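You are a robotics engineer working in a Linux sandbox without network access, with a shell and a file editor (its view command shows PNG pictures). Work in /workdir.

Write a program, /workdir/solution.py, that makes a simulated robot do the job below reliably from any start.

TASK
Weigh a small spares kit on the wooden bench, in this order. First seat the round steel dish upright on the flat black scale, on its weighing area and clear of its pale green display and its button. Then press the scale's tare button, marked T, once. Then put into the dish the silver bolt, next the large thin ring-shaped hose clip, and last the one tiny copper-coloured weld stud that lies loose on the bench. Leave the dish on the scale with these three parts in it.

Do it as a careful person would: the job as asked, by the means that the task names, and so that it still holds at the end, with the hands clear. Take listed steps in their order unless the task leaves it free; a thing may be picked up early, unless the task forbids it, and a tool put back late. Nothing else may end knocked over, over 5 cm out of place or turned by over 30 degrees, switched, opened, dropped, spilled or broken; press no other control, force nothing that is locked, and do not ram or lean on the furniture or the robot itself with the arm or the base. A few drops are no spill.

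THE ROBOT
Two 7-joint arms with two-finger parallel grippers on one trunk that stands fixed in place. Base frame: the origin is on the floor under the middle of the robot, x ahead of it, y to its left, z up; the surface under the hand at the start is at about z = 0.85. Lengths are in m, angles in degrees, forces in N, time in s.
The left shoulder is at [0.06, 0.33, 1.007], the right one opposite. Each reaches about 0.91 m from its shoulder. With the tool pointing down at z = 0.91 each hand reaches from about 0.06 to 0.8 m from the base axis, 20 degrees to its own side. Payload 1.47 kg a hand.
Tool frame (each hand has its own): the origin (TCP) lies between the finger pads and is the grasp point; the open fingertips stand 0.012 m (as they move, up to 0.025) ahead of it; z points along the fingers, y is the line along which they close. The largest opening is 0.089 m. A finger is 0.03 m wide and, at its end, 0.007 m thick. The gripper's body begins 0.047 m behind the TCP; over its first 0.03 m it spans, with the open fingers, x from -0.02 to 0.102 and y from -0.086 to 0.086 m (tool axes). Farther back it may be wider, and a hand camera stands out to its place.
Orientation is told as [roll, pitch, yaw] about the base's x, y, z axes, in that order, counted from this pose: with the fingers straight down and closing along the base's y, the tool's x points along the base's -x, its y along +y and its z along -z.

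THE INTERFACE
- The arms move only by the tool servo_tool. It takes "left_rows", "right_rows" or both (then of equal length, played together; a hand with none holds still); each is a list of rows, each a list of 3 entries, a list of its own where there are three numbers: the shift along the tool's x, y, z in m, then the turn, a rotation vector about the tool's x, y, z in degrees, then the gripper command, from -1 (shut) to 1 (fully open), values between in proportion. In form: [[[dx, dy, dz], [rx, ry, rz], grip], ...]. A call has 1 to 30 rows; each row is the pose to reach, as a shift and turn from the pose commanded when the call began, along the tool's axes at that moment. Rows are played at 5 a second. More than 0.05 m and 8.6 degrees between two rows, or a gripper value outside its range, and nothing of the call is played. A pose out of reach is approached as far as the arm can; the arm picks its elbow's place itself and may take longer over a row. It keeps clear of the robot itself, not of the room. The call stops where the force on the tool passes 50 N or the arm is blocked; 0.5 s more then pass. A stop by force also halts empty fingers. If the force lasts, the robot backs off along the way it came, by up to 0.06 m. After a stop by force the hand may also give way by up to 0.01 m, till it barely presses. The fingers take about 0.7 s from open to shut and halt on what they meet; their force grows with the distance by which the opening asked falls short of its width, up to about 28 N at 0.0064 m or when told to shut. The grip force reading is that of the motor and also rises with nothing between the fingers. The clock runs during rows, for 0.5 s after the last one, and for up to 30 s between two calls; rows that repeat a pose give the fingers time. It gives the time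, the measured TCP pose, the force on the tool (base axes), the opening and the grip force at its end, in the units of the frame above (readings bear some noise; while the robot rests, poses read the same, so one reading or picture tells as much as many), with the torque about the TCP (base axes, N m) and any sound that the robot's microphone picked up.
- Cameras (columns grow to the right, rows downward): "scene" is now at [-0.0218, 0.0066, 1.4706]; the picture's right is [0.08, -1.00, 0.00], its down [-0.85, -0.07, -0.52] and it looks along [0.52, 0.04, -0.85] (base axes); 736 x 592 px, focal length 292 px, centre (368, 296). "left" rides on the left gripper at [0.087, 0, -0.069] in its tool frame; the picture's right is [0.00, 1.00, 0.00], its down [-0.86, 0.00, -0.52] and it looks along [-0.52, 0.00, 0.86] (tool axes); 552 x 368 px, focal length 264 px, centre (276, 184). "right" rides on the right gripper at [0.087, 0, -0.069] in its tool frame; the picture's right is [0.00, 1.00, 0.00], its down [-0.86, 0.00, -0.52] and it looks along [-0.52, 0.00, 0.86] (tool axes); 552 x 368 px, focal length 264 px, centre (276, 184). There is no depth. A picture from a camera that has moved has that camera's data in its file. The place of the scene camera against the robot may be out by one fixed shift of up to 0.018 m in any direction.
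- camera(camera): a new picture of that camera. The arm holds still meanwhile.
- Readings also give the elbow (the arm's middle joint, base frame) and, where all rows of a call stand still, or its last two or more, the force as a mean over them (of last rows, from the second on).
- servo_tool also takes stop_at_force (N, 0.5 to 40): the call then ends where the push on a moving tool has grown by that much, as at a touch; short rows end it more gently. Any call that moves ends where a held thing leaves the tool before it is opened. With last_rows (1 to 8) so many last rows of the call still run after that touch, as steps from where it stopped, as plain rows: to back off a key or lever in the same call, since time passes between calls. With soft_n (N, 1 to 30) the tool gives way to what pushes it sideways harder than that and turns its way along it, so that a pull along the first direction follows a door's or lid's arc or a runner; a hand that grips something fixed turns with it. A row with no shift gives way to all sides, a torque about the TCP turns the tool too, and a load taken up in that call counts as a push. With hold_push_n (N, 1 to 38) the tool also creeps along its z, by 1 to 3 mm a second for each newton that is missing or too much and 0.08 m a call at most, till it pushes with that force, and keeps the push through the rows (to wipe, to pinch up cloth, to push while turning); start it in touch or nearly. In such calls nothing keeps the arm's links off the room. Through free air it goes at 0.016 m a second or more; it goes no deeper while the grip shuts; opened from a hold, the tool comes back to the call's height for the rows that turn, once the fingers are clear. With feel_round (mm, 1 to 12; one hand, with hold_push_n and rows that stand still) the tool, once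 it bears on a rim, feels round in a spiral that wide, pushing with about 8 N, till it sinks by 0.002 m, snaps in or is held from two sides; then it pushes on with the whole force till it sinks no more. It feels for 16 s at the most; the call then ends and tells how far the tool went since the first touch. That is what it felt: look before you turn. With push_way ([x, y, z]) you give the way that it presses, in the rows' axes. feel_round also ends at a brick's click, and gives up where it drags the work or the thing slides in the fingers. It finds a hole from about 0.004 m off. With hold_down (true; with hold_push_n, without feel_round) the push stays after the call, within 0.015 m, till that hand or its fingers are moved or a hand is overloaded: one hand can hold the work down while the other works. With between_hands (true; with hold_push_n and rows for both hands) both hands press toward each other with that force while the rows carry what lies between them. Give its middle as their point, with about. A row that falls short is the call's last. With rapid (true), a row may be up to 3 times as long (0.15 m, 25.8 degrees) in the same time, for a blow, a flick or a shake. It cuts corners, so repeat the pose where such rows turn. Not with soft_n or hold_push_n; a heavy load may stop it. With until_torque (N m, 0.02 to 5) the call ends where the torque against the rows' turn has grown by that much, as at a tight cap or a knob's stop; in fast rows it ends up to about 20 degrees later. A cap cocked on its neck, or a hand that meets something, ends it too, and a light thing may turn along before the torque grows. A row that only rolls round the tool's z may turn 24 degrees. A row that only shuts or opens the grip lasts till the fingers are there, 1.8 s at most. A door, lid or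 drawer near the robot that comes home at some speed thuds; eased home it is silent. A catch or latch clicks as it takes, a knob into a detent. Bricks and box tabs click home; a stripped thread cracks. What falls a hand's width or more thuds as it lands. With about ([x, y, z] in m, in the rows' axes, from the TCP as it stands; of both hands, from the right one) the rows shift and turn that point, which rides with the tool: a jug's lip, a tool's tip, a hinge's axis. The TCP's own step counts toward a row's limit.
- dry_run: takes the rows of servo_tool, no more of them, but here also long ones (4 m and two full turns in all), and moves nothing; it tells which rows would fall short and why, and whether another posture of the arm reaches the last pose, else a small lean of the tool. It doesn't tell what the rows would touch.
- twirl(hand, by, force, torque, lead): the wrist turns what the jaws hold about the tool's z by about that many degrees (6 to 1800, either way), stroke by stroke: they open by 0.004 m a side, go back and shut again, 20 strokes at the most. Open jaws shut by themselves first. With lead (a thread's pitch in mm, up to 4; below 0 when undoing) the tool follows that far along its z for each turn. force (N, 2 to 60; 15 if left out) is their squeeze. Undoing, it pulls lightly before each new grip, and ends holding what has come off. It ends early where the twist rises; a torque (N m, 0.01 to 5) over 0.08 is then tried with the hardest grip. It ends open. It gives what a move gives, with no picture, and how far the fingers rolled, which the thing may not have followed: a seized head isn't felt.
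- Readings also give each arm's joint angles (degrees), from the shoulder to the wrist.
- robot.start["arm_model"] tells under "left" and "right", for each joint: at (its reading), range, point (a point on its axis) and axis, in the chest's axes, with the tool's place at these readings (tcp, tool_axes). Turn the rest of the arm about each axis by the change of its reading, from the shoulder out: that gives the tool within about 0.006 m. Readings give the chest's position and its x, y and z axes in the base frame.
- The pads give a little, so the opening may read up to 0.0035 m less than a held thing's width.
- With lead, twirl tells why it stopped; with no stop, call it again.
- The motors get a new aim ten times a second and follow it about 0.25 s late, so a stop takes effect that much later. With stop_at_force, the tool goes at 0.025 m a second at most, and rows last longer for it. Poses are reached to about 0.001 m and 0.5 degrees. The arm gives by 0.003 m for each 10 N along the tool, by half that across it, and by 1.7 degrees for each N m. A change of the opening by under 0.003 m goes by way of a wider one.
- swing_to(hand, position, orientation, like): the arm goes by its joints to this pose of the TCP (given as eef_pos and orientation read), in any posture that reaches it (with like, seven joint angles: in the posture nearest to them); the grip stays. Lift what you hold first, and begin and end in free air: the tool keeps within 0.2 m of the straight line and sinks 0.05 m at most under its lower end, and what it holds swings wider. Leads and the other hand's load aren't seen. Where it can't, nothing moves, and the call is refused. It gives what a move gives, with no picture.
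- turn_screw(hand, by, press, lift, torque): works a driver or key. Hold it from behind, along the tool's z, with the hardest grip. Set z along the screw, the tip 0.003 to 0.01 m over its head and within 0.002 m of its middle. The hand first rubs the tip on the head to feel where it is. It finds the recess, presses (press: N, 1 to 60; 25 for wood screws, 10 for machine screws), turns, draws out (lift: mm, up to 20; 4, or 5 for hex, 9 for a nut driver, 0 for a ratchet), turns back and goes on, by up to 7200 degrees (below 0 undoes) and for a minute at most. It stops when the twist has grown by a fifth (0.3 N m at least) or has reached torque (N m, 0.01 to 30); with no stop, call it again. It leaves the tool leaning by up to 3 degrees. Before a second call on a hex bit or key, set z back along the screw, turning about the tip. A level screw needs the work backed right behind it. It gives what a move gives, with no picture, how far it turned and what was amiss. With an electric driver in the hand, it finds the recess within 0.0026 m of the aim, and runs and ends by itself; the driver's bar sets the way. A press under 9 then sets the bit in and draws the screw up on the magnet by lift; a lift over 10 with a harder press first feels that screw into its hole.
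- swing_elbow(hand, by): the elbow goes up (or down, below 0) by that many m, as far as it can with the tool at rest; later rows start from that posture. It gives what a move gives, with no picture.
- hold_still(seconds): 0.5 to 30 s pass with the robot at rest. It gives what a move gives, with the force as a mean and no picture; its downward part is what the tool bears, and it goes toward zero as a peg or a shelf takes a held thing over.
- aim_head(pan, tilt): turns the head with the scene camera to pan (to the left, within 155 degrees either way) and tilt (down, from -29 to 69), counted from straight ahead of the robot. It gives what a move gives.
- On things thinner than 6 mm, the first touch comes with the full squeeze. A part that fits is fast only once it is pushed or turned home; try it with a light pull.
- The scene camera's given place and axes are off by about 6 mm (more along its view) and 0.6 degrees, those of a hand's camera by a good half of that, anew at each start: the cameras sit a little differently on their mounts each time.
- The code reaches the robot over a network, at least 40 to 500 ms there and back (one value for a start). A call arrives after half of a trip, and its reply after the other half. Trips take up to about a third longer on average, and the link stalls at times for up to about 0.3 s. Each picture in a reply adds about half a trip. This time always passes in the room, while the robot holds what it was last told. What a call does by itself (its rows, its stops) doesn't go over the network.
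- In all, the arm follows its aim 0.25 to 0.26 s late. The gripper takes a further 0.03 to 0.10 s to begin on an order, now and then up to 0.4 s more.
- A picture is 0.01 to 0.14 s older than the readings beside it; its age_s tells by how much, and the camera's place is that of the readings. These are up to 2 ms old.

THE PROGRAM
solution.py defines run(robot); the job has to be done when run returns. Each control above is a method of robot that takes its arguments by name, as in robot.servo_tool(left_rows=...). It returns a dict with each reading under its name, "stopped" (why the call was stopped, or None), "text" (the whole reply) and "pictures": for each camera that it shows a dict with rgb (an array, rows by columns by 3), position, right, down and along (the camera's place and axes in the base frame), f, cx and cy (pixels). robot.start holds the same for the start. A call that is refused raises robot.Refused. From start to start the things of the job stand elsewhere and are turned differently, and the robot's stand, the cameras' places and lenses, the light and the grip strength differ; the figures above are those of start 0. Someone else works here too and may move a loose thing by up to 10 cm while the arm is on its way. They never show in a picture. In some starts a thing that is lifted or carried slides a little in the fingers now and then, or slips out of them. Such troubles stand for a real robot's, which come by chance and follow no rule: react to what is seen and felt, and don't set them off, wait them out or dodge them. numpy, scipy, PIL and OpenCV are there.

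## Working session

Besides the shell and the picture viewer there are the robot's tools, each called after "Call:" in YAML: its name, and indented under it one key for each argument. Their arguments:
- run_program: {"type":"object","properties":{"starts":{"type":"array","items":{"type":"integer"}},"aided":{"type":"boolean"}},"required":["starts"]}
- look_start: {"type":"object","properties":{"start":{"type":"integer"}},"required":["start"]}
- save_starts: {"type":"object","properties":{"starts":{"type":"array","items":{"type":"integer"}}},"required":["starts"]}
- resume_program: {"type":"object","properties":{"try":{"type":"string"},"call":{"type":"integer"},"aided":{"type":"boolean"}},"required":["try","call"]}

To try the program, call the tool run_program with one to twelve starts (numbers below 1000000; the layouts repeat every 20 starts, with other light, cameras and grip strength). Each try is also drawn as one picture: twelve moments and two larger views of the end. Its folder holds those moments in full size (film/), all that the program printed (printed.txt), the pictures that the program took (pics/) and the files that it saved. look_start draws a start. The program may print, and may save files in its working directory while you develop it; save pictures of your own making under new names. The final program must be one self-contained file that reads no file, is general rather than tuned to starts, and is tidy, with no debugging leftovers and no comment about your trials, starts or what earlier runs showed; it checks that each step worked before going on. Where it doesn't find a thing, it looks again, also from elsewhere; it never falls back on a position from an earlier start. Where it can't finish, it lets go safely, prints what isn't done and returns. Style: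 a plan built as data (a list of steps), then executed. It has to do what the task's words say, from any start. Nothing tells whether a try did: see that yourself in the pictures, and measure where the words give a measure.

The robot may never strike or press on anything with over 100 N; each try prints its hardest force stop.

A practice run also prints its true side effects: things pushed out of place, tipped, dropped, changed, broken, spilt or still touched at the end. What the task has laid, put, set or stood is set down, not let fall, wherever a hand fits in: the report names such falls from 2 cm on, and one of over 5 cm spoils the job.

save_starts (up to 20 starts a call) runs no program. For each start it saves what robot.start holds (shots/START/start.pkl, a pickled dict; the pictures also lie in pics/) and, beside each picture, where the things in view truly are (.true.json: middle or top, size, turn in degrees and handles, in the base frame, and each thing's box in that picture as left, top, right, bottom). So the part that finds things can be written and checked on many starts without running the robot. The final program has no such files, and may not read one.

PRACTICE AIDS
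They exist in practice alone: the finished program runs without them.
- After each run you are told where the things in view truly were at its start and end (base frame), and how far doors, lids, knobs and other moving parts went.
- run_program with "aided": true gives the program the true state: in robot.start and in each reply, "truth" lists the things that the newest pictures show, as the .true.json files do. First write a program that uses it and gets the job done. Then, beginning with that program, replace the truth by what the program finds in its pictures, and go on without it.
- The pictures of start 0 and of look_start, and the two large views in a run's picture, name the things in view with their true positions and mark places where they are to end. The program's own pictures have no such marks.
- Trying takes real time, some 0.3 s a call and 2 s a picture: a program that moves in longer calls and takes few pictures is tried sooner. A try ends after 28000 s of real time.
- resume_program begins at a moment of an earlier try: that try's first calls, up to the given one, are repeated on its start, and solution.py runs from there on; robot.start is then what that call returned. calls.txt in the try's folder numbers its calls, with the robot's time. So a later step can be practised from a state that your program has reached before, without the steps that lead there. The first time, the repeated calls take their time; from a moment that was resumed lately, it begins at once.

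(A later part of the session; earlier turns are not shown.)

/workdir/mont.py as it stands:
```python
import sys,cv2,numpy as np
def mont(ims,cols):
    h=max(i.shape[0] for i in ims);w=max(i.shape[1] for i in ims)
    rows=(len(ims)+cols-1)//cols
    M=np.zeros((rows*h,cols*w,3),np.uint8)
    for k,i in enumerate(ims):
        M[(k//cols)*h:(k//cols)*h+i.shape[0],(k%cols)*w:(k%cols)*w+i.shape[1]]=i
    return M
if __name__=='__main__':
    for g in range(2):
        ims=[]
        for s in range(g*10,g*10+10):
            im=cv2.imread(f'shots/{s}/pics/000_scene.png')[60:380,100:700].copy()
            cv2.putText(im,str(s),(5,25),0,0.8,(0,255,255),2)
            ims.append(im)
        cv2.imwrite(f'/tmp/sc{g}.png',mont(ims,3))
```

View /tmp/sc0.png

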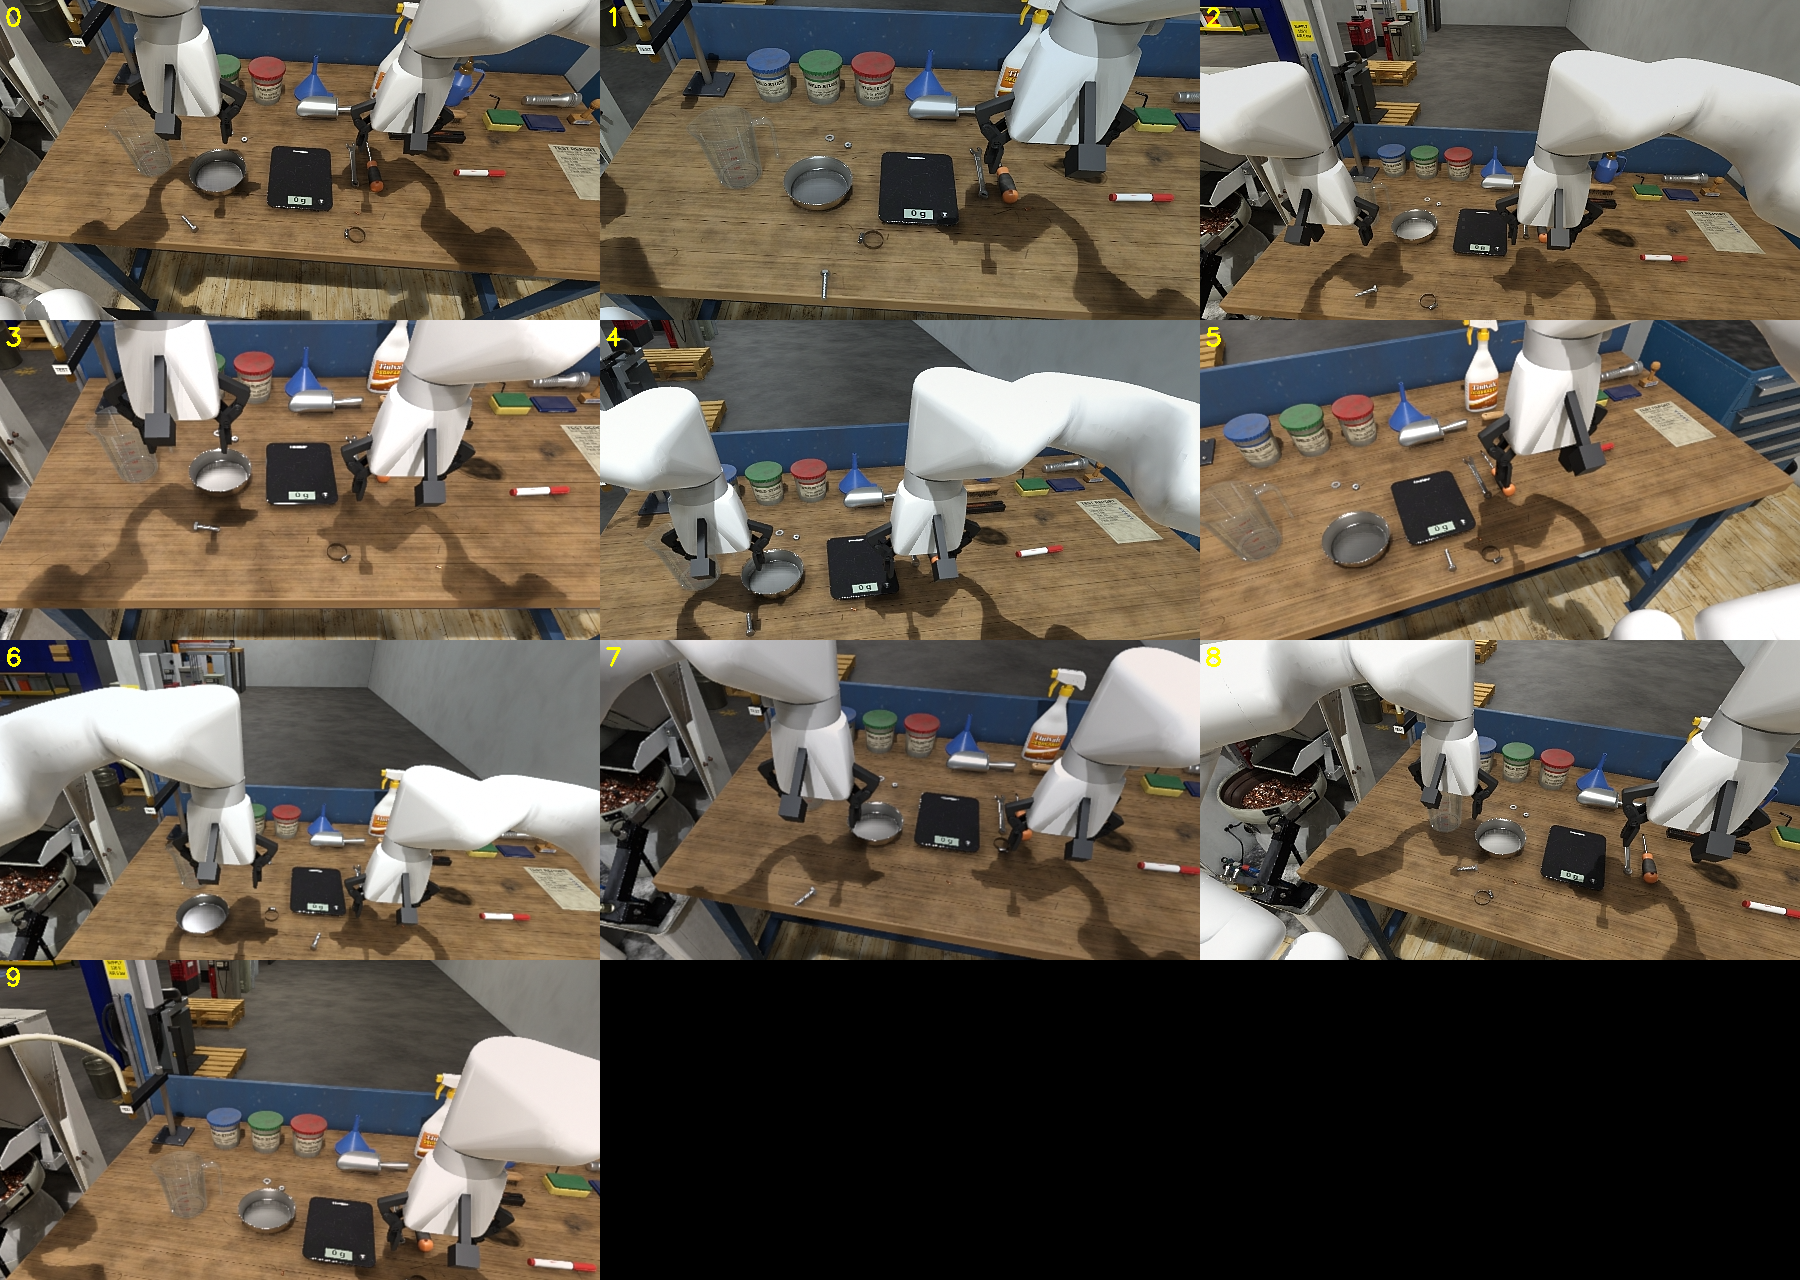

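View /tmp/sc1.png

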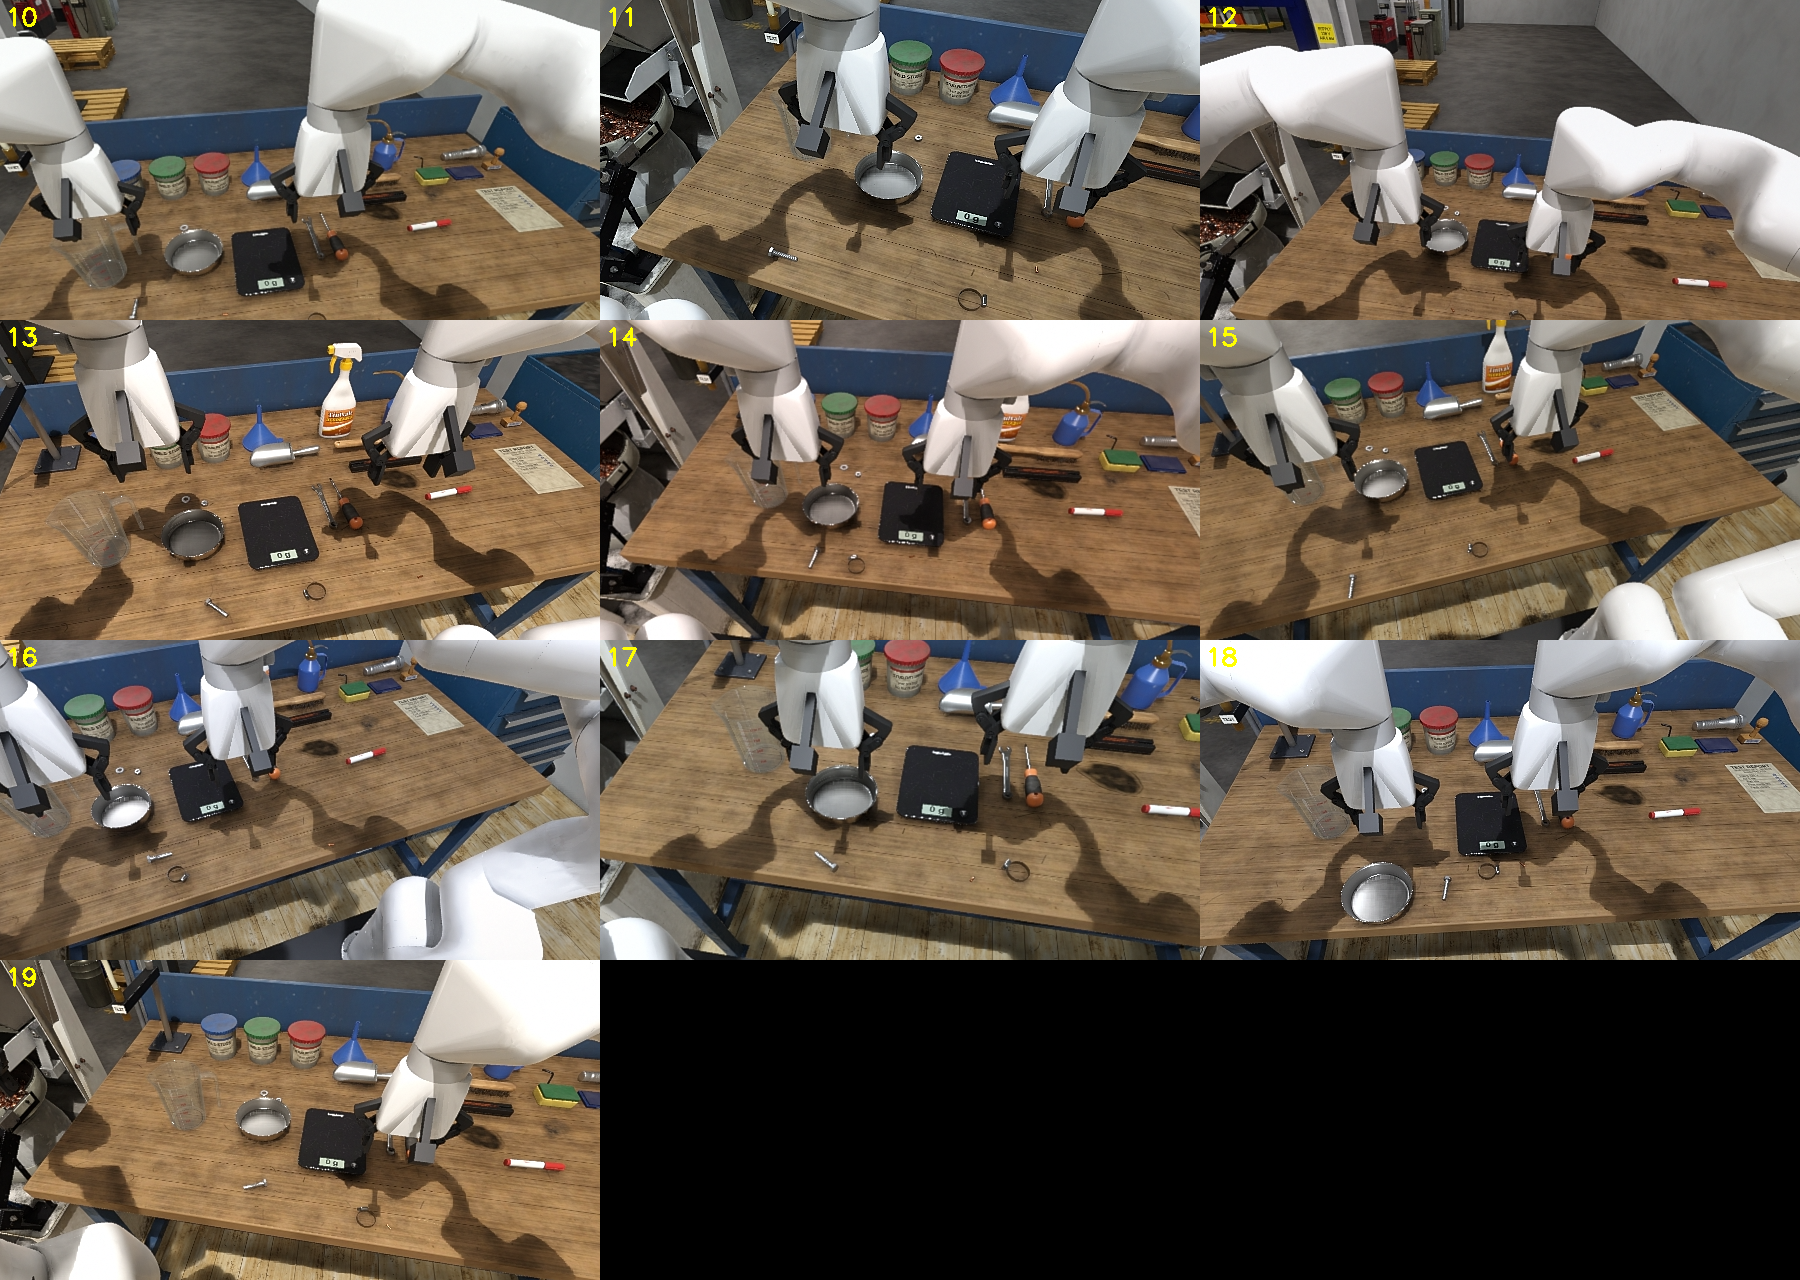

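```bash
cd /workdir; python3 -c "
from mont import *
ims=[]
for s in [0,2,3,7,13,18]:
    for c in ['left','right']:
        im=cv2.imread(f'shots/{s}/pics/000_{c}.png'); cv2.putText(im,f'{s}{c}',(5,25),0,0.8,(0,255,255),2); ims.append(im)
cv2.imwrite('/tmp/h.png',mont(ims,3))
im=cv2.imread('shots/0/pics/000_right.png');cv2.imwrite('/tmp/z.png',cv2.resize(im,None,fx=3,fy=3,interpolation=cv2.INTER_CUBIC))
"
```

```text
(no output)
```

View /tmp/h.png

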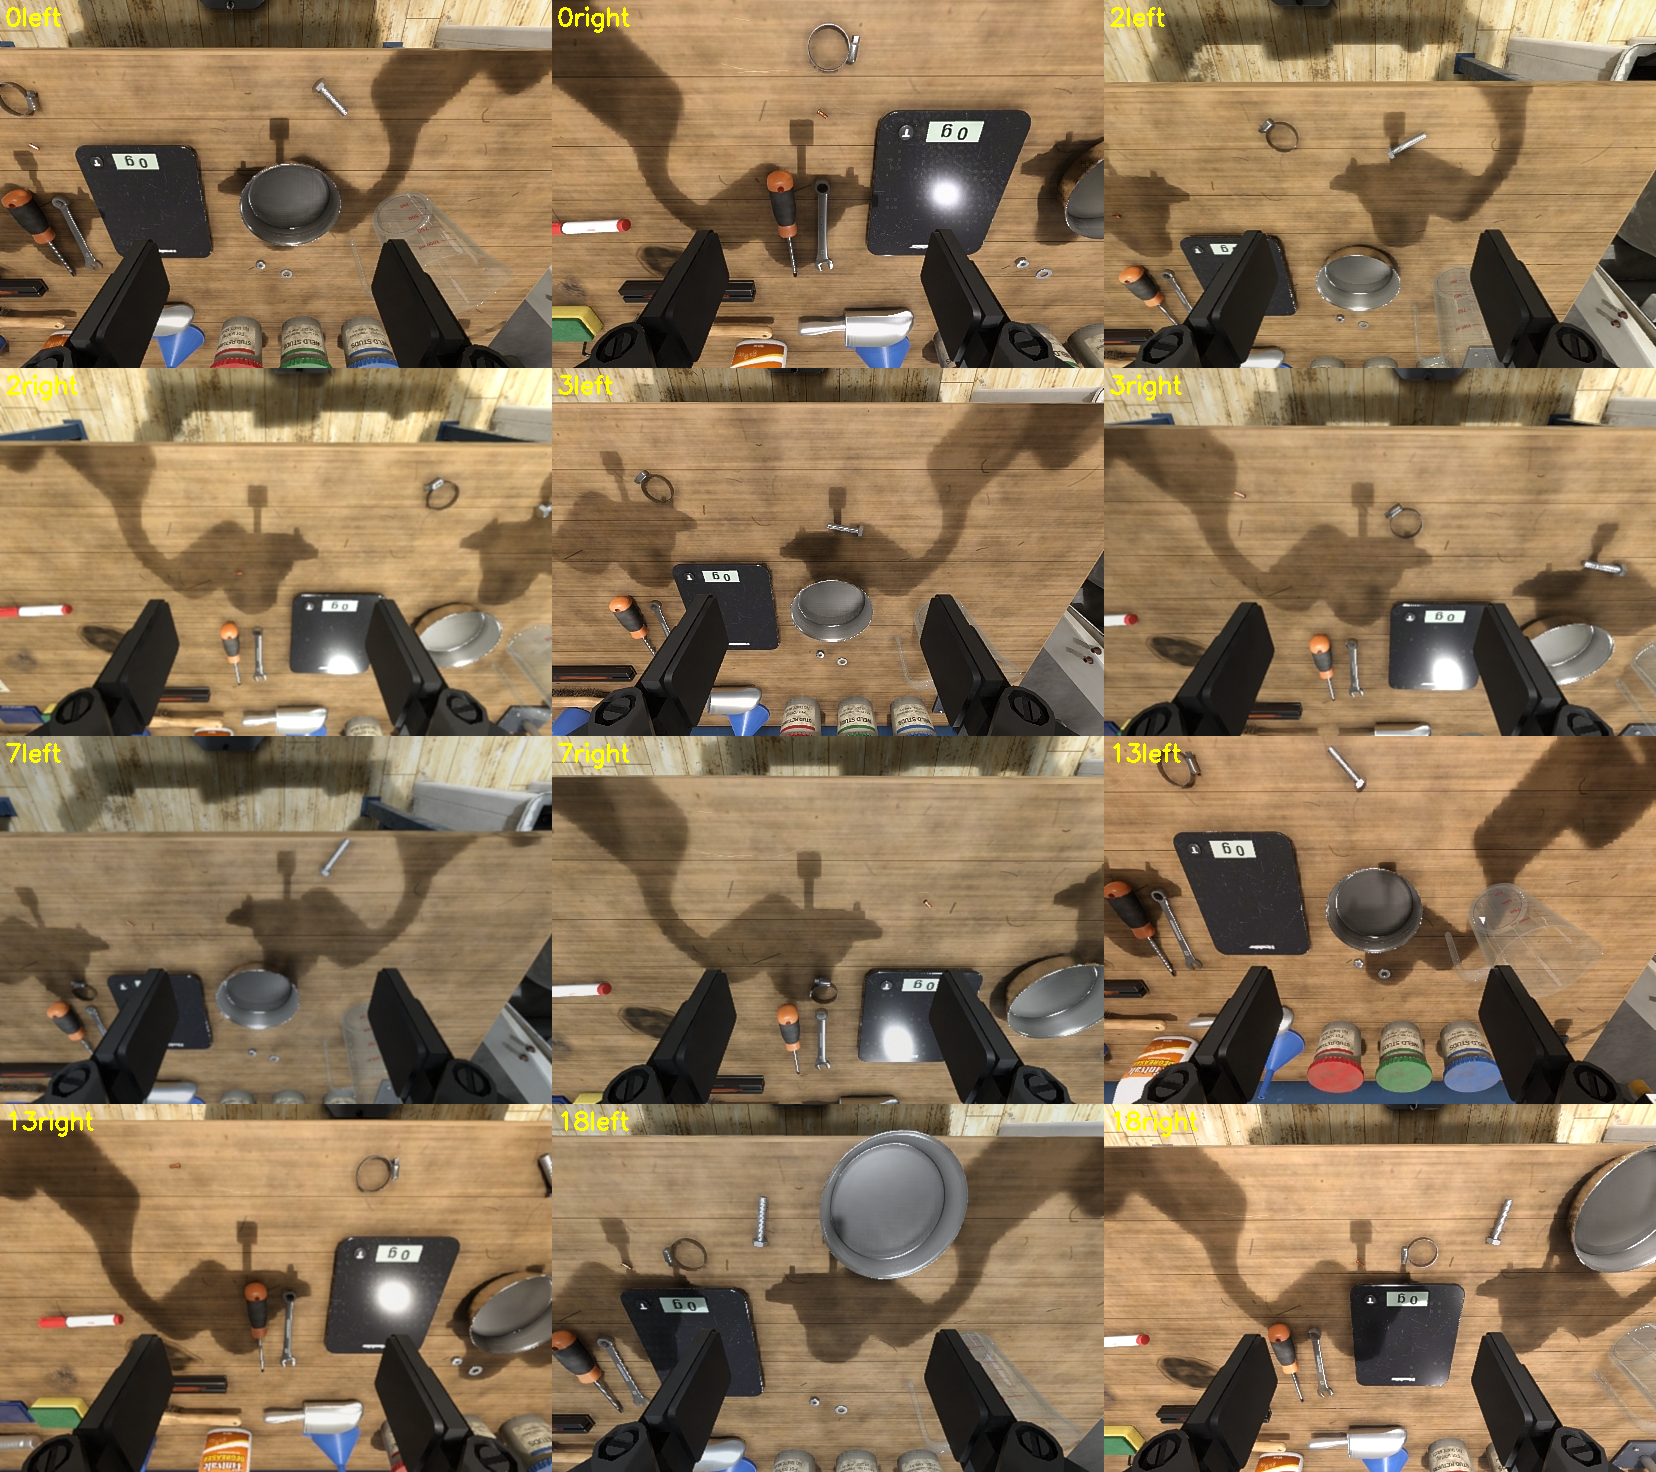

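View /tmp/z.png

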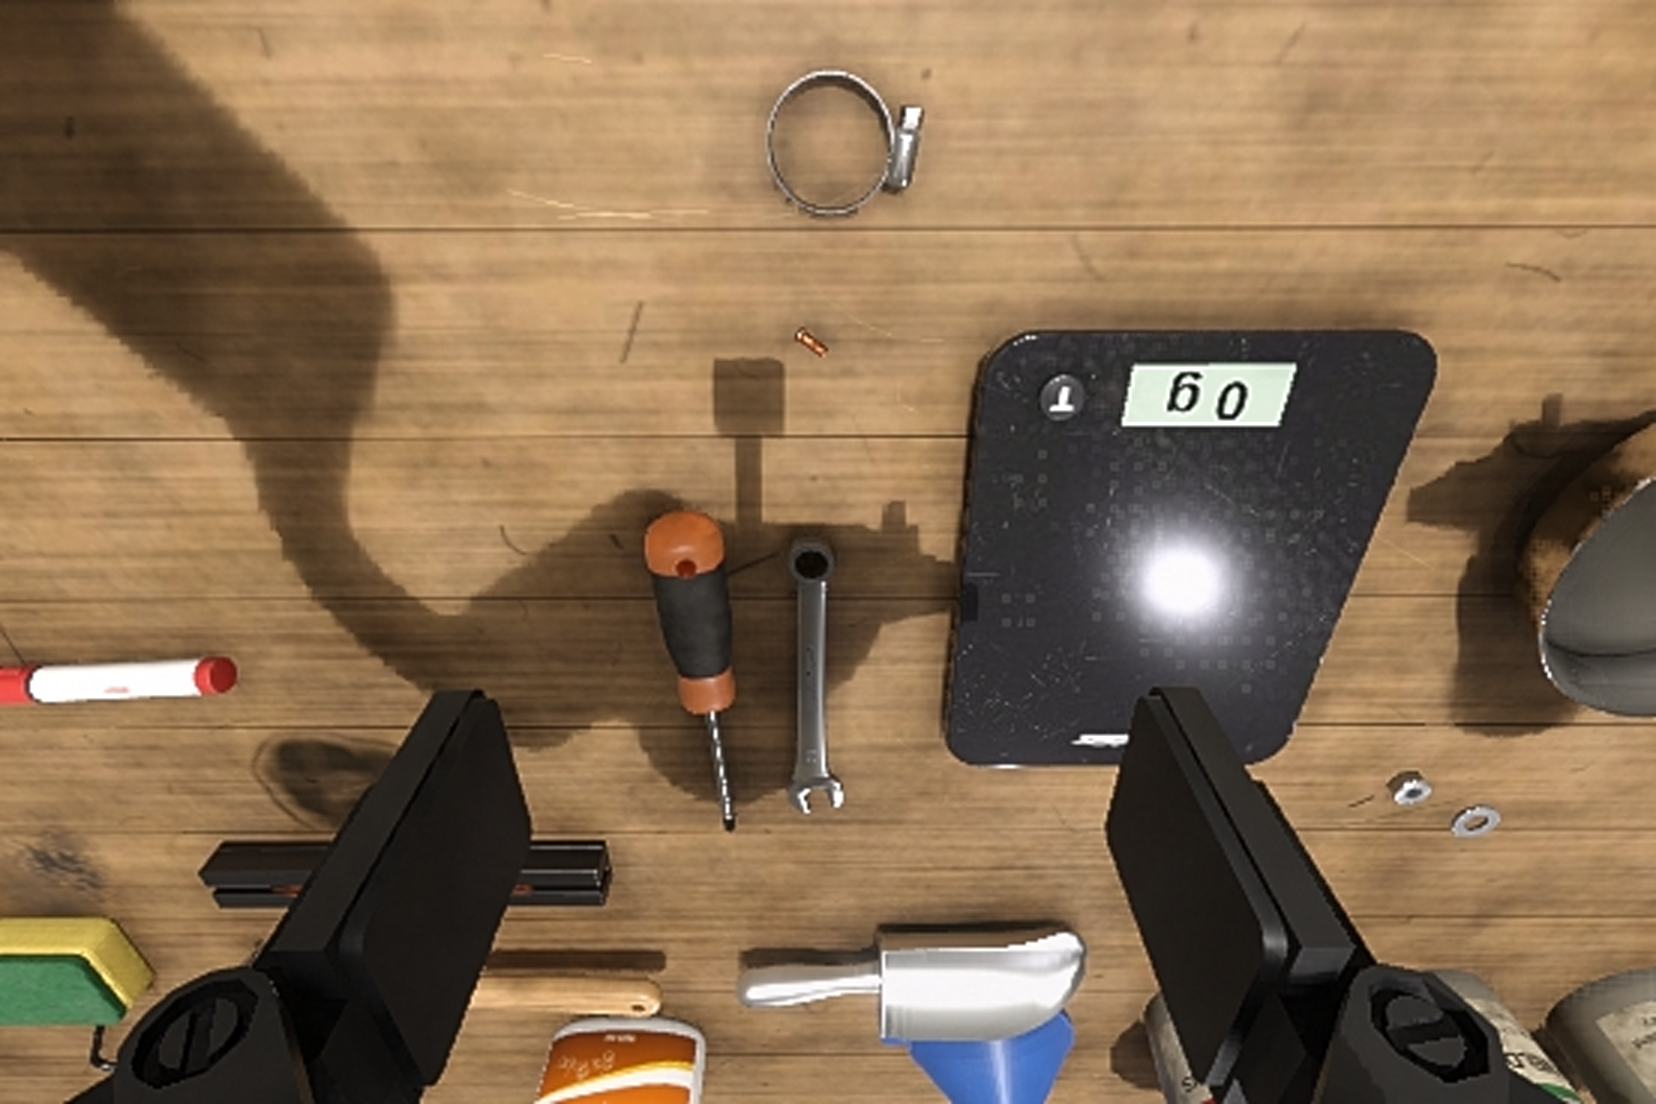

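```bash
cd /workdir; mkdir -p dev; cat > dev/lib0.py <<'E'
import numpy as np, cv2, pickle, os, time
from scipy.spatial.transform import Rotation as Rot
R0=np.diag([-1.,1,-1])
def rot(yaw,tilt=0,toward=0):
    ax=np.array([np.sin(np.radians(toward)),-np.cos(np.radians(toward)),0])
    return Rot.from_rotvec(ax*np.radians(tilt)).as_matrix()@Rot.from_euler('z',yaw,degrees=True).as_matrix()@R0
class Bot:
    def __init__(s,robot):
        s.r=robot; s.last=dict(robot.start); s.grip={h:min(1,robot.start[h+'_grip_width']/0.089*2-1) for h in('left','right')}; s.n=0
    def upd(s,rep):
        s.last.update(rep); return rep
    def pose(s,h):
        return np.array(s.last[h+'_eef_pos']),Rot.from_euler('xyz',s.last[h+'_orientation'],degrees=True).as_matrix()@R0
    def rows(s,h,p,R,step=0.04,dstep=8):
        p0,Ra=s.pose(h)
        d=Ra.T@(np.array(p)-p0); w=Rot.from_matrix(Ra.T@R).as_rotvec(degrees=True)
        n=max(1,int(np.ceil(max(np.linalg.norm(d)/step,np.linalg.norm(w)/dstep))))
        return [[list(d*k/n),list(w*k/n),s.grip[h]] for k in range(1,n+1)]
    def move(s,h,p,R=None,width=None,step=0.04,**kw):
        if R is None: R=s.pose(h)[1]
        if width is not None: s.grip[h]=float(np.clip(width/0.089*2-1,-1,1))
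        while True:
            rows=s.rows(h,p,R,step)
            rep=s.upd(s.r.servo_tool(**{h+'_rows':rows[:30]},**kw))
            if len(rows)<=30 or rep['stopped']: return rep
    def setw(s,h,width,n=1):
        s.grip[h]=float(np.clip(width/0.089*2-1,-1,1))
        return s.upd(s.r.servo_tool(**{h+'_rows':[[[0,0,0],[0,0,0],s.grip[h]]]*n}))
    def cam(s,c):
        rep=s.upd(s.r.camera(camera=c)); return rep
    def say(s,tag,h):
        l=s.last
        print(tag,'t',l['t'],'p',l[h+'_eef_pos'],'o',l[h+'_orientation'],'F',l[h+'_wrist_force'],'T',l[h+'_wrist_torque'],'w',l[h+'_grip_width'],'gf',l[h+'_grip_force'],'j',l[h+'_joint angles'],'stop',l['stopped'])
E
cat > dev/e1.py <<'E'
def run(robot):
    print(os.getcwd(), os.listdir('.'), os.path.exists('/workdir/dev'))
    b=Bot(robot)
    h='right'
    print(robot.start.keys())
    r=b.move(h,[0.42,-0.33,0.92],rot(0)); print(r.keys()); print(r['text']); print(r.get('pictures',{}).keys())
    for w in [0.089,0.06,0.04,0.02,0.01,0.0]:
        b.setw(h,w); b.say('w',h)
        b.move(h,[0.42,-0.33,0.882],rot(0)); b.say('pre',h)
        r=b.move(h,[0.42,-0.33,0.855],rot(0),step=0.002,stop_at_force=3); b.say('touch',h)
        if w==0.089: print(r['text'])
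        r=b.upd(robot.hold_still(seconds=0.5)); b.say('still',h)
        b.move(h,[0.42,-0.33,0.89],rot(0))
    r=b.cam(h); print(r.keys()); print(r['text'])
    b.move(h,[0.42,-0.2,1.0],rot(0))
    for p,yaw in [([0.718,-0.092,0.9],0),([0.718,0.03,0.9],0),([0.35,-0.44,0.87],0),([0.35,-0.44,0.87],60),([0.4,0,0.87],-150)]:
        r=robot.dry_run(right_rows=b.rows(h,p,rot(yaw),step=4,dstep=400)); print(p,yaw,{k:v for k,v in r.items()})
E
cat dev/lib0.py dev/e1.py > solution.py
```

```text
(no output)
```

Call:
run_program:
  starts: [0]
  aided: true

```text
start 0: the program ran to its end; ended at 39 s after 38 calls; force stops 0; side effects: none; picture: runs/002_start0/film.png
truly, at the start (base frame, m): steel parts dish middle [0.507, 0.18, 0.871], turned -90.0 degrees; parts scale pan top [0.545, -0.04, 0.868], turned -90.0 degrees; parts scale tare button middle [0.441, -0.095, 0.869], slid to -0.0 (shut 0.0, open 0.002); bolt middle [0.356, 0.231, 0.859], turned 45.0 degrees; parts dish top [0.507, 0.18, 0.864], turned -90.0 degrees; hose clip middle [0.358, -0.177, 0.856], turned 170.0 degrees; weld stud middle [0.425, -0.189, 0.853], turned -128.0 degrees; cross screwdriver middle [0.597, -0.24, 0.865], turned 2.0 degrees; parts scale middle [0.527, -0.04, 0.859], turned -90.0 degrees; spanner middle [0.597, -0.19, 0.854], turned 0.0 degrees; sample jug middle [0.557, 0.36, 0.922], turned -70.0 degrees; nut middle [0.667, 0.13, 0.854], turned -80.0 degrees; spare feed rail middle [0.727, -0.42, 0.861], turned -90.0 degrees; washer middle [0.697, 0.18, 0.851], turned -90.0 degrees
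truly, at the end (base frame, m): steel parts dish middle [0.507, 0.18, 0.871], turned -90.0 degrees; parts scale pan top [0.545, -0.04, 0.868], turned -90.0 degrees; parts scale tare button middle [0.441, -0.095, 0.869], slid to -0.0 (shut 0.0, open 0.002); bolt middle [0.356, 0.231, 0.859], turned 45.0 degrees; parts dish top [0.507, 0.18, 0.864], turned -90.0 degrees; hose clip middle [0.358, -0.177, 0.856], turned 170.0 degrees; weld stud middle [0.425, -0.189, 0.853], turned -128.0 degrees; cross screwdriver middle [0.597, -0.24, 0.865], turned 2.0 degrees; spanner middle [0.597, -0.19, 0.854], turned 0.0 degrees; parts scale middle [0.527, -0.04, 0.859], turned -90.0 degrees; sample jug middle [0.557, 0.36, 0.922], turned -70.0 degrees; spare feed rail middle [0.727, -0.42, 0.861], turned -90.0 degrees; marker pen middle [0.585, -0.54, 0.859], turned -87.0 degrees; nut middle [0.667, 0.13, 0.854], turned -80.0 degrees; stud scoop middle [0.812, -0.13, 0.871], turned -90.0 degrees; washer middle [0.697, 0.18, 0.851], turned -90.0 degrees
truly, parts that move: parts scale tare button slides from 0 (shut) to 2 (open) mm: -0 at the start, -0 to -0 on the way, -0 at the end
'pictures': {}}
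[0.4, 0, 0.87] -150 {'stopped': None, 'text': 'every row is in reach', 'every row is in reach': '', 'truth': [{'name': 'steel parts dish', 'centre': [0.507, 0.18, 0.871], 'size': [0.15, 0.146, 0.042], 'yaw': -90.0, 'tilt': 0, 'foot_top_z': [0.85, 0.892]}, {'name': 'parts scale pan', 'top': [0.545, -0.04, 0.868], 'size': [0.146, 0.14], 'yaw': -90.0}, {'name': 'parts scale tare button', 'centre': [0.441, -0.095, 0.869], 'handles': [[0.441, -0.095, 0.871]], 'moves': 'slides', 'axis': [0.0, 0.0, -1.0], 'now': -0.0, 'shut_open': [0.0, 0.002]}, {'name': 'bolt', 'centre': [0.356, 0.231, 0.859], 'size': [0.058, 0.02, 0.017], 'yaw': 45.0, 'tilt': 0, 'foot_top_z': [0.85, 0.867]}, {'name': 'parts dish', 'top': [0.507, 0.18, 0.864], 'size': [0.094, 0.094], 'yaw': -90.0}, {'name': 'hose clip', 'centre': [0.358, -0.177, 0.856], 'size': [0.042, 0.049, 0.012], 'yaw': 170.0, 'tilt': 0, 'foot_top_z': [0.85, 0.862]}, {'name': 'weld stud', 'centre': [0.425, -0.189, 0.853], 'size': [0.013, 0.006, 0.006], 'yaw': -128.0, 'tilt': 4, 'foot_top_z': [0.849, 0.856]}, {'name': 'cross screwdriver', 'centre': [0.597, -0.24, 0.865], 'size': [0.204, 0.034, 0.031], 'yaw': 2.0, 'tilt': 0, 'foot_top_z': [0.85, 0.881], 'handles': [[0.541, -0.242, 0.865]]}, {'name': 'spanner', 'centre': [0.597, -0.19, 0.854], 'size': [0.174, 0.03, 0.009], 'yaw': 0.0, 'tilt': 1, 'foot_top_z': [0.848, 0.859], 'handles': [[0.598, -0.191, 0.854]]}, {'name': 'parts scale', 'centre': [0.527, -0.04, 0.859], 'size': [0.17, 0.22, 0.018], 'yaw': -90.0, 'tilt': 0, 'foot_top_z': [0.85, 0.868]}, {'name': 'sample jug', 'centre': [0.557, 0.36, 0.922], 'size': [0.173, 0.12, 0.145], 'yaw': -70.0, 'tilt': 0, 'foot_top_z': [0.85, 0.995], 'handles': [[0.584, 0.285, 0.93]]}, {'name': 'spare feed rail', 'centre': [0.727, -0.42, 0.861], 'size': [0.22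, 0.032, 0.022], 'yaw': -90.0, 'tilt': 0, 'foot_top_z': [0.85, 0.872]}, {'name': 'marker pen', 'centre': [0.585, -0.54, 0.859], 'size': [0.135, 0.02, 0.018], 'yaw': -87.0, 'tilt': 0, 'foot_top_z': [0.85, 0.868]}, {'name': 'nut', 'centre': [0.667, 0.13, 0.854], 'size': [0.019, 0.016, 0.008], 'yaw': -80.0, 'tilt': 0, 'foot_top_z': [0.85, 0.858]}, {'name': 'stud scoop', 'centre': [0.812, -0.13, 0.871], 'size': [0.219, 0.075, 0.041], 'yaw': -90.0, 'tilt': 0, 'foot_top_z': [0.85, 0.891], 'handles': [[0.813, -0.195, 0.875]]}, {'name': 'washer', 'centre': [0.697, 0.18, 0.851], 'size': [0.024, 0.024, 0.003], 'yaw': -90.0, 'tilt': 0, 'foot_top_z': [0.85, 0.853]}], 'pictures': {}}
```

```bash
cd /workdir; ls -R runs/002_start0 | head -60; cut -c1-420 runs/002_start0/printed.txt; head -5 runs/002_start0/calls.txt | cut -c1-300
```

```text
runs/002_start0:
calls.txt
film
film.png
pics
printed.txt
solution.py

runs/002_start0/film:
00_0s.png
01_7s.png
02_7s.png
03_13s.png
04_19s.png
05_19s.png
06_24s.png
07_24s.png
08_29s.png
09_35s.png
10_35s.png
11_39s.png

runs/002_start0/pics:
000_left.json
000_left.png
000_right.json
000_right.png
000_scene.json
000_scene.png
038_right.json
038_right.png
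/workdir/runs/002_start0 ['.link', 'solution.py', 'printed.txt', 'pics'] True
dict_keys(['stopped', 'text', 't', 'left_eef_pos', 'left_orientation', 'left_wrist_force', 'left_wrist_torque', 'left_grip_width', 'left_grip_force', 'left_joint angles', 'left_elbow', 'right_eef_pos', 'right_orientation', 'right_wrist_force', 'right_wrist_torque', 'right_grip_width', 'right_grip_force', 'right_joint angles', 'right_elbow', 'chest position', 'chest axes', 'head pan, tilt', 'truth', 'pictures', 'arm_m
dict_keys(['stopped', 'text', 't', 'left_eef_pos', 'left_orientation', 'left_wrist_force', 'left_wrist_torque', 'left_grip_width', 'left_grip_force', 'left_joint angles', 'left_elbow', 'right_eef_pos', 'right_orientation', 'right_wrist_force', 'right_wrist_torque', 'right_grip_width', 'right_grip_force', 'right_joint angles', 'right_elbow', "right joints allow a turn about the tool's z of", 'chest position', 'chest a
t: 1.8
left_eef_pos: [0.3591, 0.1563, 1.1407]
left_orientation: [0.0, 0.0, 0.0]
left_wrist_force: [0.0, -0.6, -1.1]
left_wrist_torque: [0.02, -0.01, -0.02]
left_grip_width: 0.0889
left_grip_force: 0.1
left_joint angles: [49.2, -24.6, -13.8, 111.3, -5.7, 92.6, -143.7]
left_elbow: [0.0194, 0.3945, 1.2932]
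right_eef_pos: [0.4198, -0.3295, 0.9188]
right_orientation: [0.1, 0.1, 0.0]
right_wrist_force: [-0.4, -1.4, 0.1]
right_wrist_torque: [0.01, -0.01, 0.02]
right_grip_width: 0.0891
right_grip_force: 0.1
right_joint angles: [61.4, -33.0, -56.5, 141.7, -30.9, 62.0, -154.6]
right_elbow: [0.0325, -0.4697, 1.2701]
right joints allow a turn about the tool's z of: [360.0, -40.0]
chest position: [-0.0001, -0.0, 1.0068]
chest axes: [[1.0, 0.0, 0.0001], [0.0, 1.0, 0.0001], [-0.0001, -0.0001, 1.0]]
head pan, tilt: [4.7, 58.7]
dict_keys([])
w t 2.6 p [0.4201, -0.329, 0.9187] o [0.0, 0.0, 0.0] F [-0.4, 0.5, 0.1] T [0.02, 0.03, 0.0] w 0.0891 gf 0.2 j [61.4, -33.0, -56.4, 141.7, -30.9, 61.9, -154.5] stop None
pre t 3.5 p [0.4198, -0.3309, 0.8828] o [0.0, 0.2, 0.0] F [-0.1, 0.7, -0.1] T [0.0, -0.05, 0.03] w 0.0891 gf 0.0 j [63.2, -29.2, -61.5, 144.9, -31.7, 54.7, -155.2] stop None
touch t 6.6 p [0.419, -0.3299, 0.8622] o [0.0, 0.0, 0.0] F [-0.4, 0.0, 0.2] T [-0.03, -0.04, -0.02] w 0.0891 gf 0.3 j [64.9, -26.5, -64.7, 146.7, -31.8, 49.9, -155.6] stop stopped in row 13 (right hand): the force on the tool changed by as much as was asked; the commanded pose now lies on the row's line, as far along as the tool got
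t: 6.6
left_eef_pos: [0.3592, 0.1564, 1.1407]
left_orientation: [0.0, 0.0, 0.0]
left_wrist_force: [-0.4, 0.5, -0.6]
left_wrist_torque: [0.01, -0.01, 0.0]
left_grip_width: 0.0889
left_grip_force: 0.0
left_joint angles: [49.2, -24.5, -13.8, 111.3, -5.7, 92.6, -143.7]
left_elbow: [0.0194, 0.3945, 1.2932]
right_eef_pos: [0.419, -0.3299, 0.8622]
right_orientation: [0.0, 0.0, 0.0]
right_wrist_force: [-0.4, 0.0, 0.2]
right_wrist_torque: [-0.03, -0.04, -0.02]
right_grip_width: 0.0891
right_grip_force: 0.3
right_joint angles: [64.9, -26.5, -64.7, 146.7, -31.8, 49.9, -155.6]
right_elbow: [0.0552, -0.4482, 1.2798]
right joints allow a turn about the tool's z of: [350.0, -40.0]
chest position: [-0.0, 0.0001, 1.0068]
chest axes: [[1.0, 0.0, 0.0], [0.0, 1.0, 0.0], [0.0, 0.0, 1.0]]
head pan, tilt: [4.7, 58.7]
stopped in row 13 (right hand): the force on the tool changed by as much as was asked; the commanded pose now lies on the row's line, as far along as the tool got
still t 7.7 p [0.4191, -0.3301, 0.8622] o [0.0, 0.0, 0.0] F [0.6, -0.3, -0.6] T [-0.02, 0.0, 0.03] w 0.0891 gf 0.0 j [64.9, -26.5, -64.7, 146.7, -31.8, 49.9, -155.6] stop None
w t 9.7 p [0.4196, -0.3314, 0.8899] o [0.0, 0.0, 0.0] F [-0.2, 0.1, -0.2] T [0.02, -0.01, -0.04] w 0.0599 gf 0.0 j [62.1, -30.1, -60.0, 144.5, -31.6, 56.0, -155.2] stop None
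pre t 10.6 p [0.4202, -0.3282, 0.8822] o [0.0, 0.1, 0.0] F [0.5, -0.6, -0.2] T [-0.03, -0.01, 0.03] w 0.0599 gf 0.0 j [63.2, -28.8, -61.2, 145.0, -31.3, 54.2, -155.1] stop None
touch t 12.8 p [0.421, -0.3295, 0.8711] o [0.0, 0.0, 0.0] F [-0.1, 0.0, -0.6] T [-0.01, -0.01, 0.0] w 0.0599 gf 0.0 j [64.2, -27.1, -63.3, 145.8, -31.3, 51.6, -155.6] stop stopped in row 8 (right hand): the force on the tool changed by as much as was asked; the commanded pose now lies on the row's line, as far along as the tool got
still t 13.9 p [0.421, -0.3295, 0.8711] o [0.0, 0.0, 0.0] F [0.3, 0.2, 0.6] T [-0.02, 0.01, 0.05] w 0.0599 gf 0.0 j [64.2, -27.1, -63.2, 145.8, -31.3, 51.6, -155.6] stop None
w t 15.9 p [0.4187, -0.3301, 0.8899] o [0.1, -0.2, 0.0] F [0.8, -0.2, -0.2] T [-0.03, -0.02, 0.01] w 0.0401 gf 0.1 j [61.7, -30.2, -59.6, 144.9, -31.6, 55.6, -155.0] stop None
pre t 16.8 p [0.4212, -0.3301, 0.8815] o [0.0, -0.2, 0.0] F [-0.2, -0.4, 0.0] T [0.02, 0.02, 0.01] w 0.0401 gf 0.0 j [62.9, -28.6, -61.3, 145.1, -31.4, 53.8, -155.5] stop None
touch t 18.6 p [0.4204, -0.3303, 0.8742] o [0.0, 0.1, 0.0] F [0.0, 0.0, 0.2] T [-0.04, 0.0, 0.0] w 0.0401 gf 0.2 j [63.6, -27.5, -62.6, 145.6, -31.2, 52.4, -155.7] stop stopped in row 6 (right hand): the force on the tool changed by as much as was asked; the commanded pose now lies on the row's line, as far along as the tool got
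still t 19.7 p [0.4204, -0.3303, 0.8742] o [0.0, 0.1, 0.0] F [-0.4, -0.1, 0.5] T [-0.03, 0.0, 0.02] w 0.0401 gf 0.1 j [63.6, -27.5, -62.6, 145.6, -31.2, 52.4, -155.8] stop None
w t 21.5 p [0.4209, -0.3306, 0.8898] o [0.1, 0.0, -0.1] F [-0.3, -0.2, 0.1] T [-0.01, -0.01, -0.05] w 0.02 gf 0.0 j [62.2, -29.5, -60.1, 144.3, -31.0, 55.7, -155.5] stop None
pre t 22.3 p [0.419, -0.3299, 0.8817] o [0.0, 0.1, -0.1] F [-0.1, -0.2, -0.9] T [-0.01, 0.0, 0.04] w 0.02 gf 0.0 j [62.6, -28.7, -60.9, 145.2, -31.2, 54.1, -155.4] stop None
touch t 24.0 p [0.42, -0.3287, 0.8754] o [0.0, 0.0, 0.0] F [-0.7, -1.1, 1.5] T [0.02, 0.04, 0.0] w 0.02 gf 0.1 j [63.3, -27.6, -62.0, 145.7, -31.0, 52.5, -155.6] stop stopped in row 6 (right hand): the force on the tool changed by as much as was asked; the commanded pose now lies on the row's line, as far along as the tool got
still t 25.1 p [0.42, -0.3287, 0.8754] o [0.0, 0.0, 0.0] F [0.2, 0.4, 0.0] T [0.0, 0.04, 0.0] w 0.02 gf 0.1 j [63.3, -27.6, -62.0, 145.7, -31.0, 52.5, -155.6] stop None
w t 26.9 p [0.4198, -0.3307, 0.8901] o [-0.4, -0.1, 0.0] F [-0.5, -0.8, 0.3] T [0.0, 0.0, -0.02] w 0.0102 gf 0.1 j [61.7, -29.4, -59.4, 144.5, -31.3, 55.7, -155.2] stop None
pre t 27.7 p [0.4193, -0.3294, 0.8825] o [0.1, 0.0, -0.1] F [-0.1, -0.2, -0.5] T [0.0, 0.02, 0.0] w 0.0102 gf 0.1 j [62.3, -28.7, -60.6, 145.2, -31.1, 54.1, -155.5] stop None
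touch t 29.3 p [0.4207, -0.3293, 0.8749] o [0.1, 0.0, 0.0] F [-0.2, -0.1, 1.4] T [0.02, -0.02, -0.01] w 0.0102 gf 0.0 j [63.2, -27.4, -62.1, 145.6, -30.9, 52.3, -155.8] stop stopped in row 5 (right hand): the force on the tool changed by as much as was asked; the commanded pose now lies on the row's line, as far along as the tool got
still t 30.4 p [0.4206, -0.3293, 0.8749] o [0.1, 0.0, 0.0] F [0.3, -0.7, 0.0] T [-0.02, 0.01, 0.01] w 0.0102 gf 0.1 j [63.2, -27.5, -62.1, 145.6, -30.9, 52.3, -155.8] stop None
w t 32.1 p [0.4204, -0.3311, 0.8891] o [0.1, -0.1, 0.0] F [0.7, 0.5, 0.4] T [0.0, 0.0, 0.02] w 0.0 gf 22.8 j [61.7, -29.4, -59.8, 144.6, -30.9, 55.3, -155.7] stop None
pre t 33.0 p [0.4193, -0.33, 0.8825] o [0.1, 0.0, -0.1] F [-0.4, -0.7, 0.0] T [-0.01, 0.05, -0.03] w 0.0 gf 22.7 j [62.2, -28.6, -60.6, 145.3, -31.0, 53.9, -155.6] stop None
touch t 34.9 p [0.4192, -0.3294, 0.8743] o [0.1, -0.1, 0.0] F [0.2, 0.3, 0.2] T [-0.03, -0.03, -0.02] w 0.0 gf 23.2 j [62.8, -27.5, -61.8, 145.9, -30.9, 52.1, -155.8] stop stopped in row 7 (right hand): the force on the tool changed by as much as was asked; the commanded pose now lies on the row's line, as far along as the tool got
still t 36.0 p [0.4192, -0.3294, 0.8743] o [0.1, -0.1, 0.0] F [-0.1, -0.4, 0.4] T [-0.02, -0.02, -0.05] w 0.0 gf 22.3 j [62.8, -27.6, -61.8, 146.0, -31.0, 52.1, -155.8] stop None
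dict_keys(['stopped', 'text', 'taken', 'truth', 'pictures'])
taken
[0.718, -0.092, 0.9] 0 {'stopped': None, 'text': 'every row is in reach', 'every row is in reach': '', 'truth': [{'name': 'steel parts dish', 'centre': [0.507, 0.18, 0.871], 'size': [0.15, 0.146, 0.042], 'yaw': -90.0, 'tilt': 0, 'foot_top_z': [0.85, 0.892]}, {'name': 'parts scale pan', 'top': [0.545, -0.04, 0.868], 'size': [0.146, 0.14], 'yaw': -90.0}, {'name': 'parts scale tare button', 'centre': [0.441, -0.095, 0.8
[0.718, 0.03, 0.9] 0 {'stopped': None, 'text': 'right hand would fall short: row 1 (row 1: the arm is stretched; short by 0.046 m and 0.0 degrees; no clear posture reaches the last pose from here; it does with the tool turned by [21.0, -21.0, 0.0] degrees about the base axes)', 'right hand would fall short': 'row 1 (row 1: the arm is stretched; short by 0.046 m and 0.0 degrees; no clear posture reaches the last pose 
[0.35, -0.44, 0.87] 0 {'stopped': None, 'text': 'every row is in reach', 'every row is in reach': '', 'truth': [{'name': 'steel parts dish', 'centre': [0.507, 0.18, 0.871], 'size': [0.15, 0.146, 0.042], 'yaw': -90.0, 'tilt': 0, 'foot_top_z': [0.85, 0.892]}, {'name': 'parts scale pan', 'top': [0.545, -0.04, 0.868], 'size': [0.146, 0.14], 'yaw': -90.0}, {'name': 'parts scale tare button', 'centre': [0.441, -0.095, 0.86
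[0.35, -0.44, 0.87] 60 {'stopped': None, 'text': 'right hand would fall short: row 1 (row 1: joint 2, 7 at its end (1 is at the shoulder); short by 0.055 m and 12.0 degrees; another posture of the arm reaches the last pose)', 'right hand would fall short': 'row 1 (row 1: joint 2, 7 at its end (1 is at the shoulder); short by 0.055 m and 12.0 degrees; another posture of the arm reaches the last pose)', 'truth': [{'nam
[0.4, 0, 0.87] -150 {'stopped': None, 'text': 'every row is in reach', 'every row is in reach': '', 'truth': [{'name': 'steel parts dish', 'centre': [0.507, 0.18, 0.871], 'size': [0.15, 0.146, 0.042], 'yaw': -90.0, 'tilt': 0, 'foot_top_z': [0.85, 0.892]}, {'name': 'parts scale pan', 'top': [0.545, -0.04, 0.868], 'size': [0.146, 0.14], 'yaw': -90.0}, {'name': 'parts scale tare button', 'centre': [0.441, -0.095, 0.869]
1 1.8 s servo_tool
2 2.6 s servo_tool
3 3.5 s servo_tool
4 6.6 s servo_tool
5 7.7 s hold_still
```

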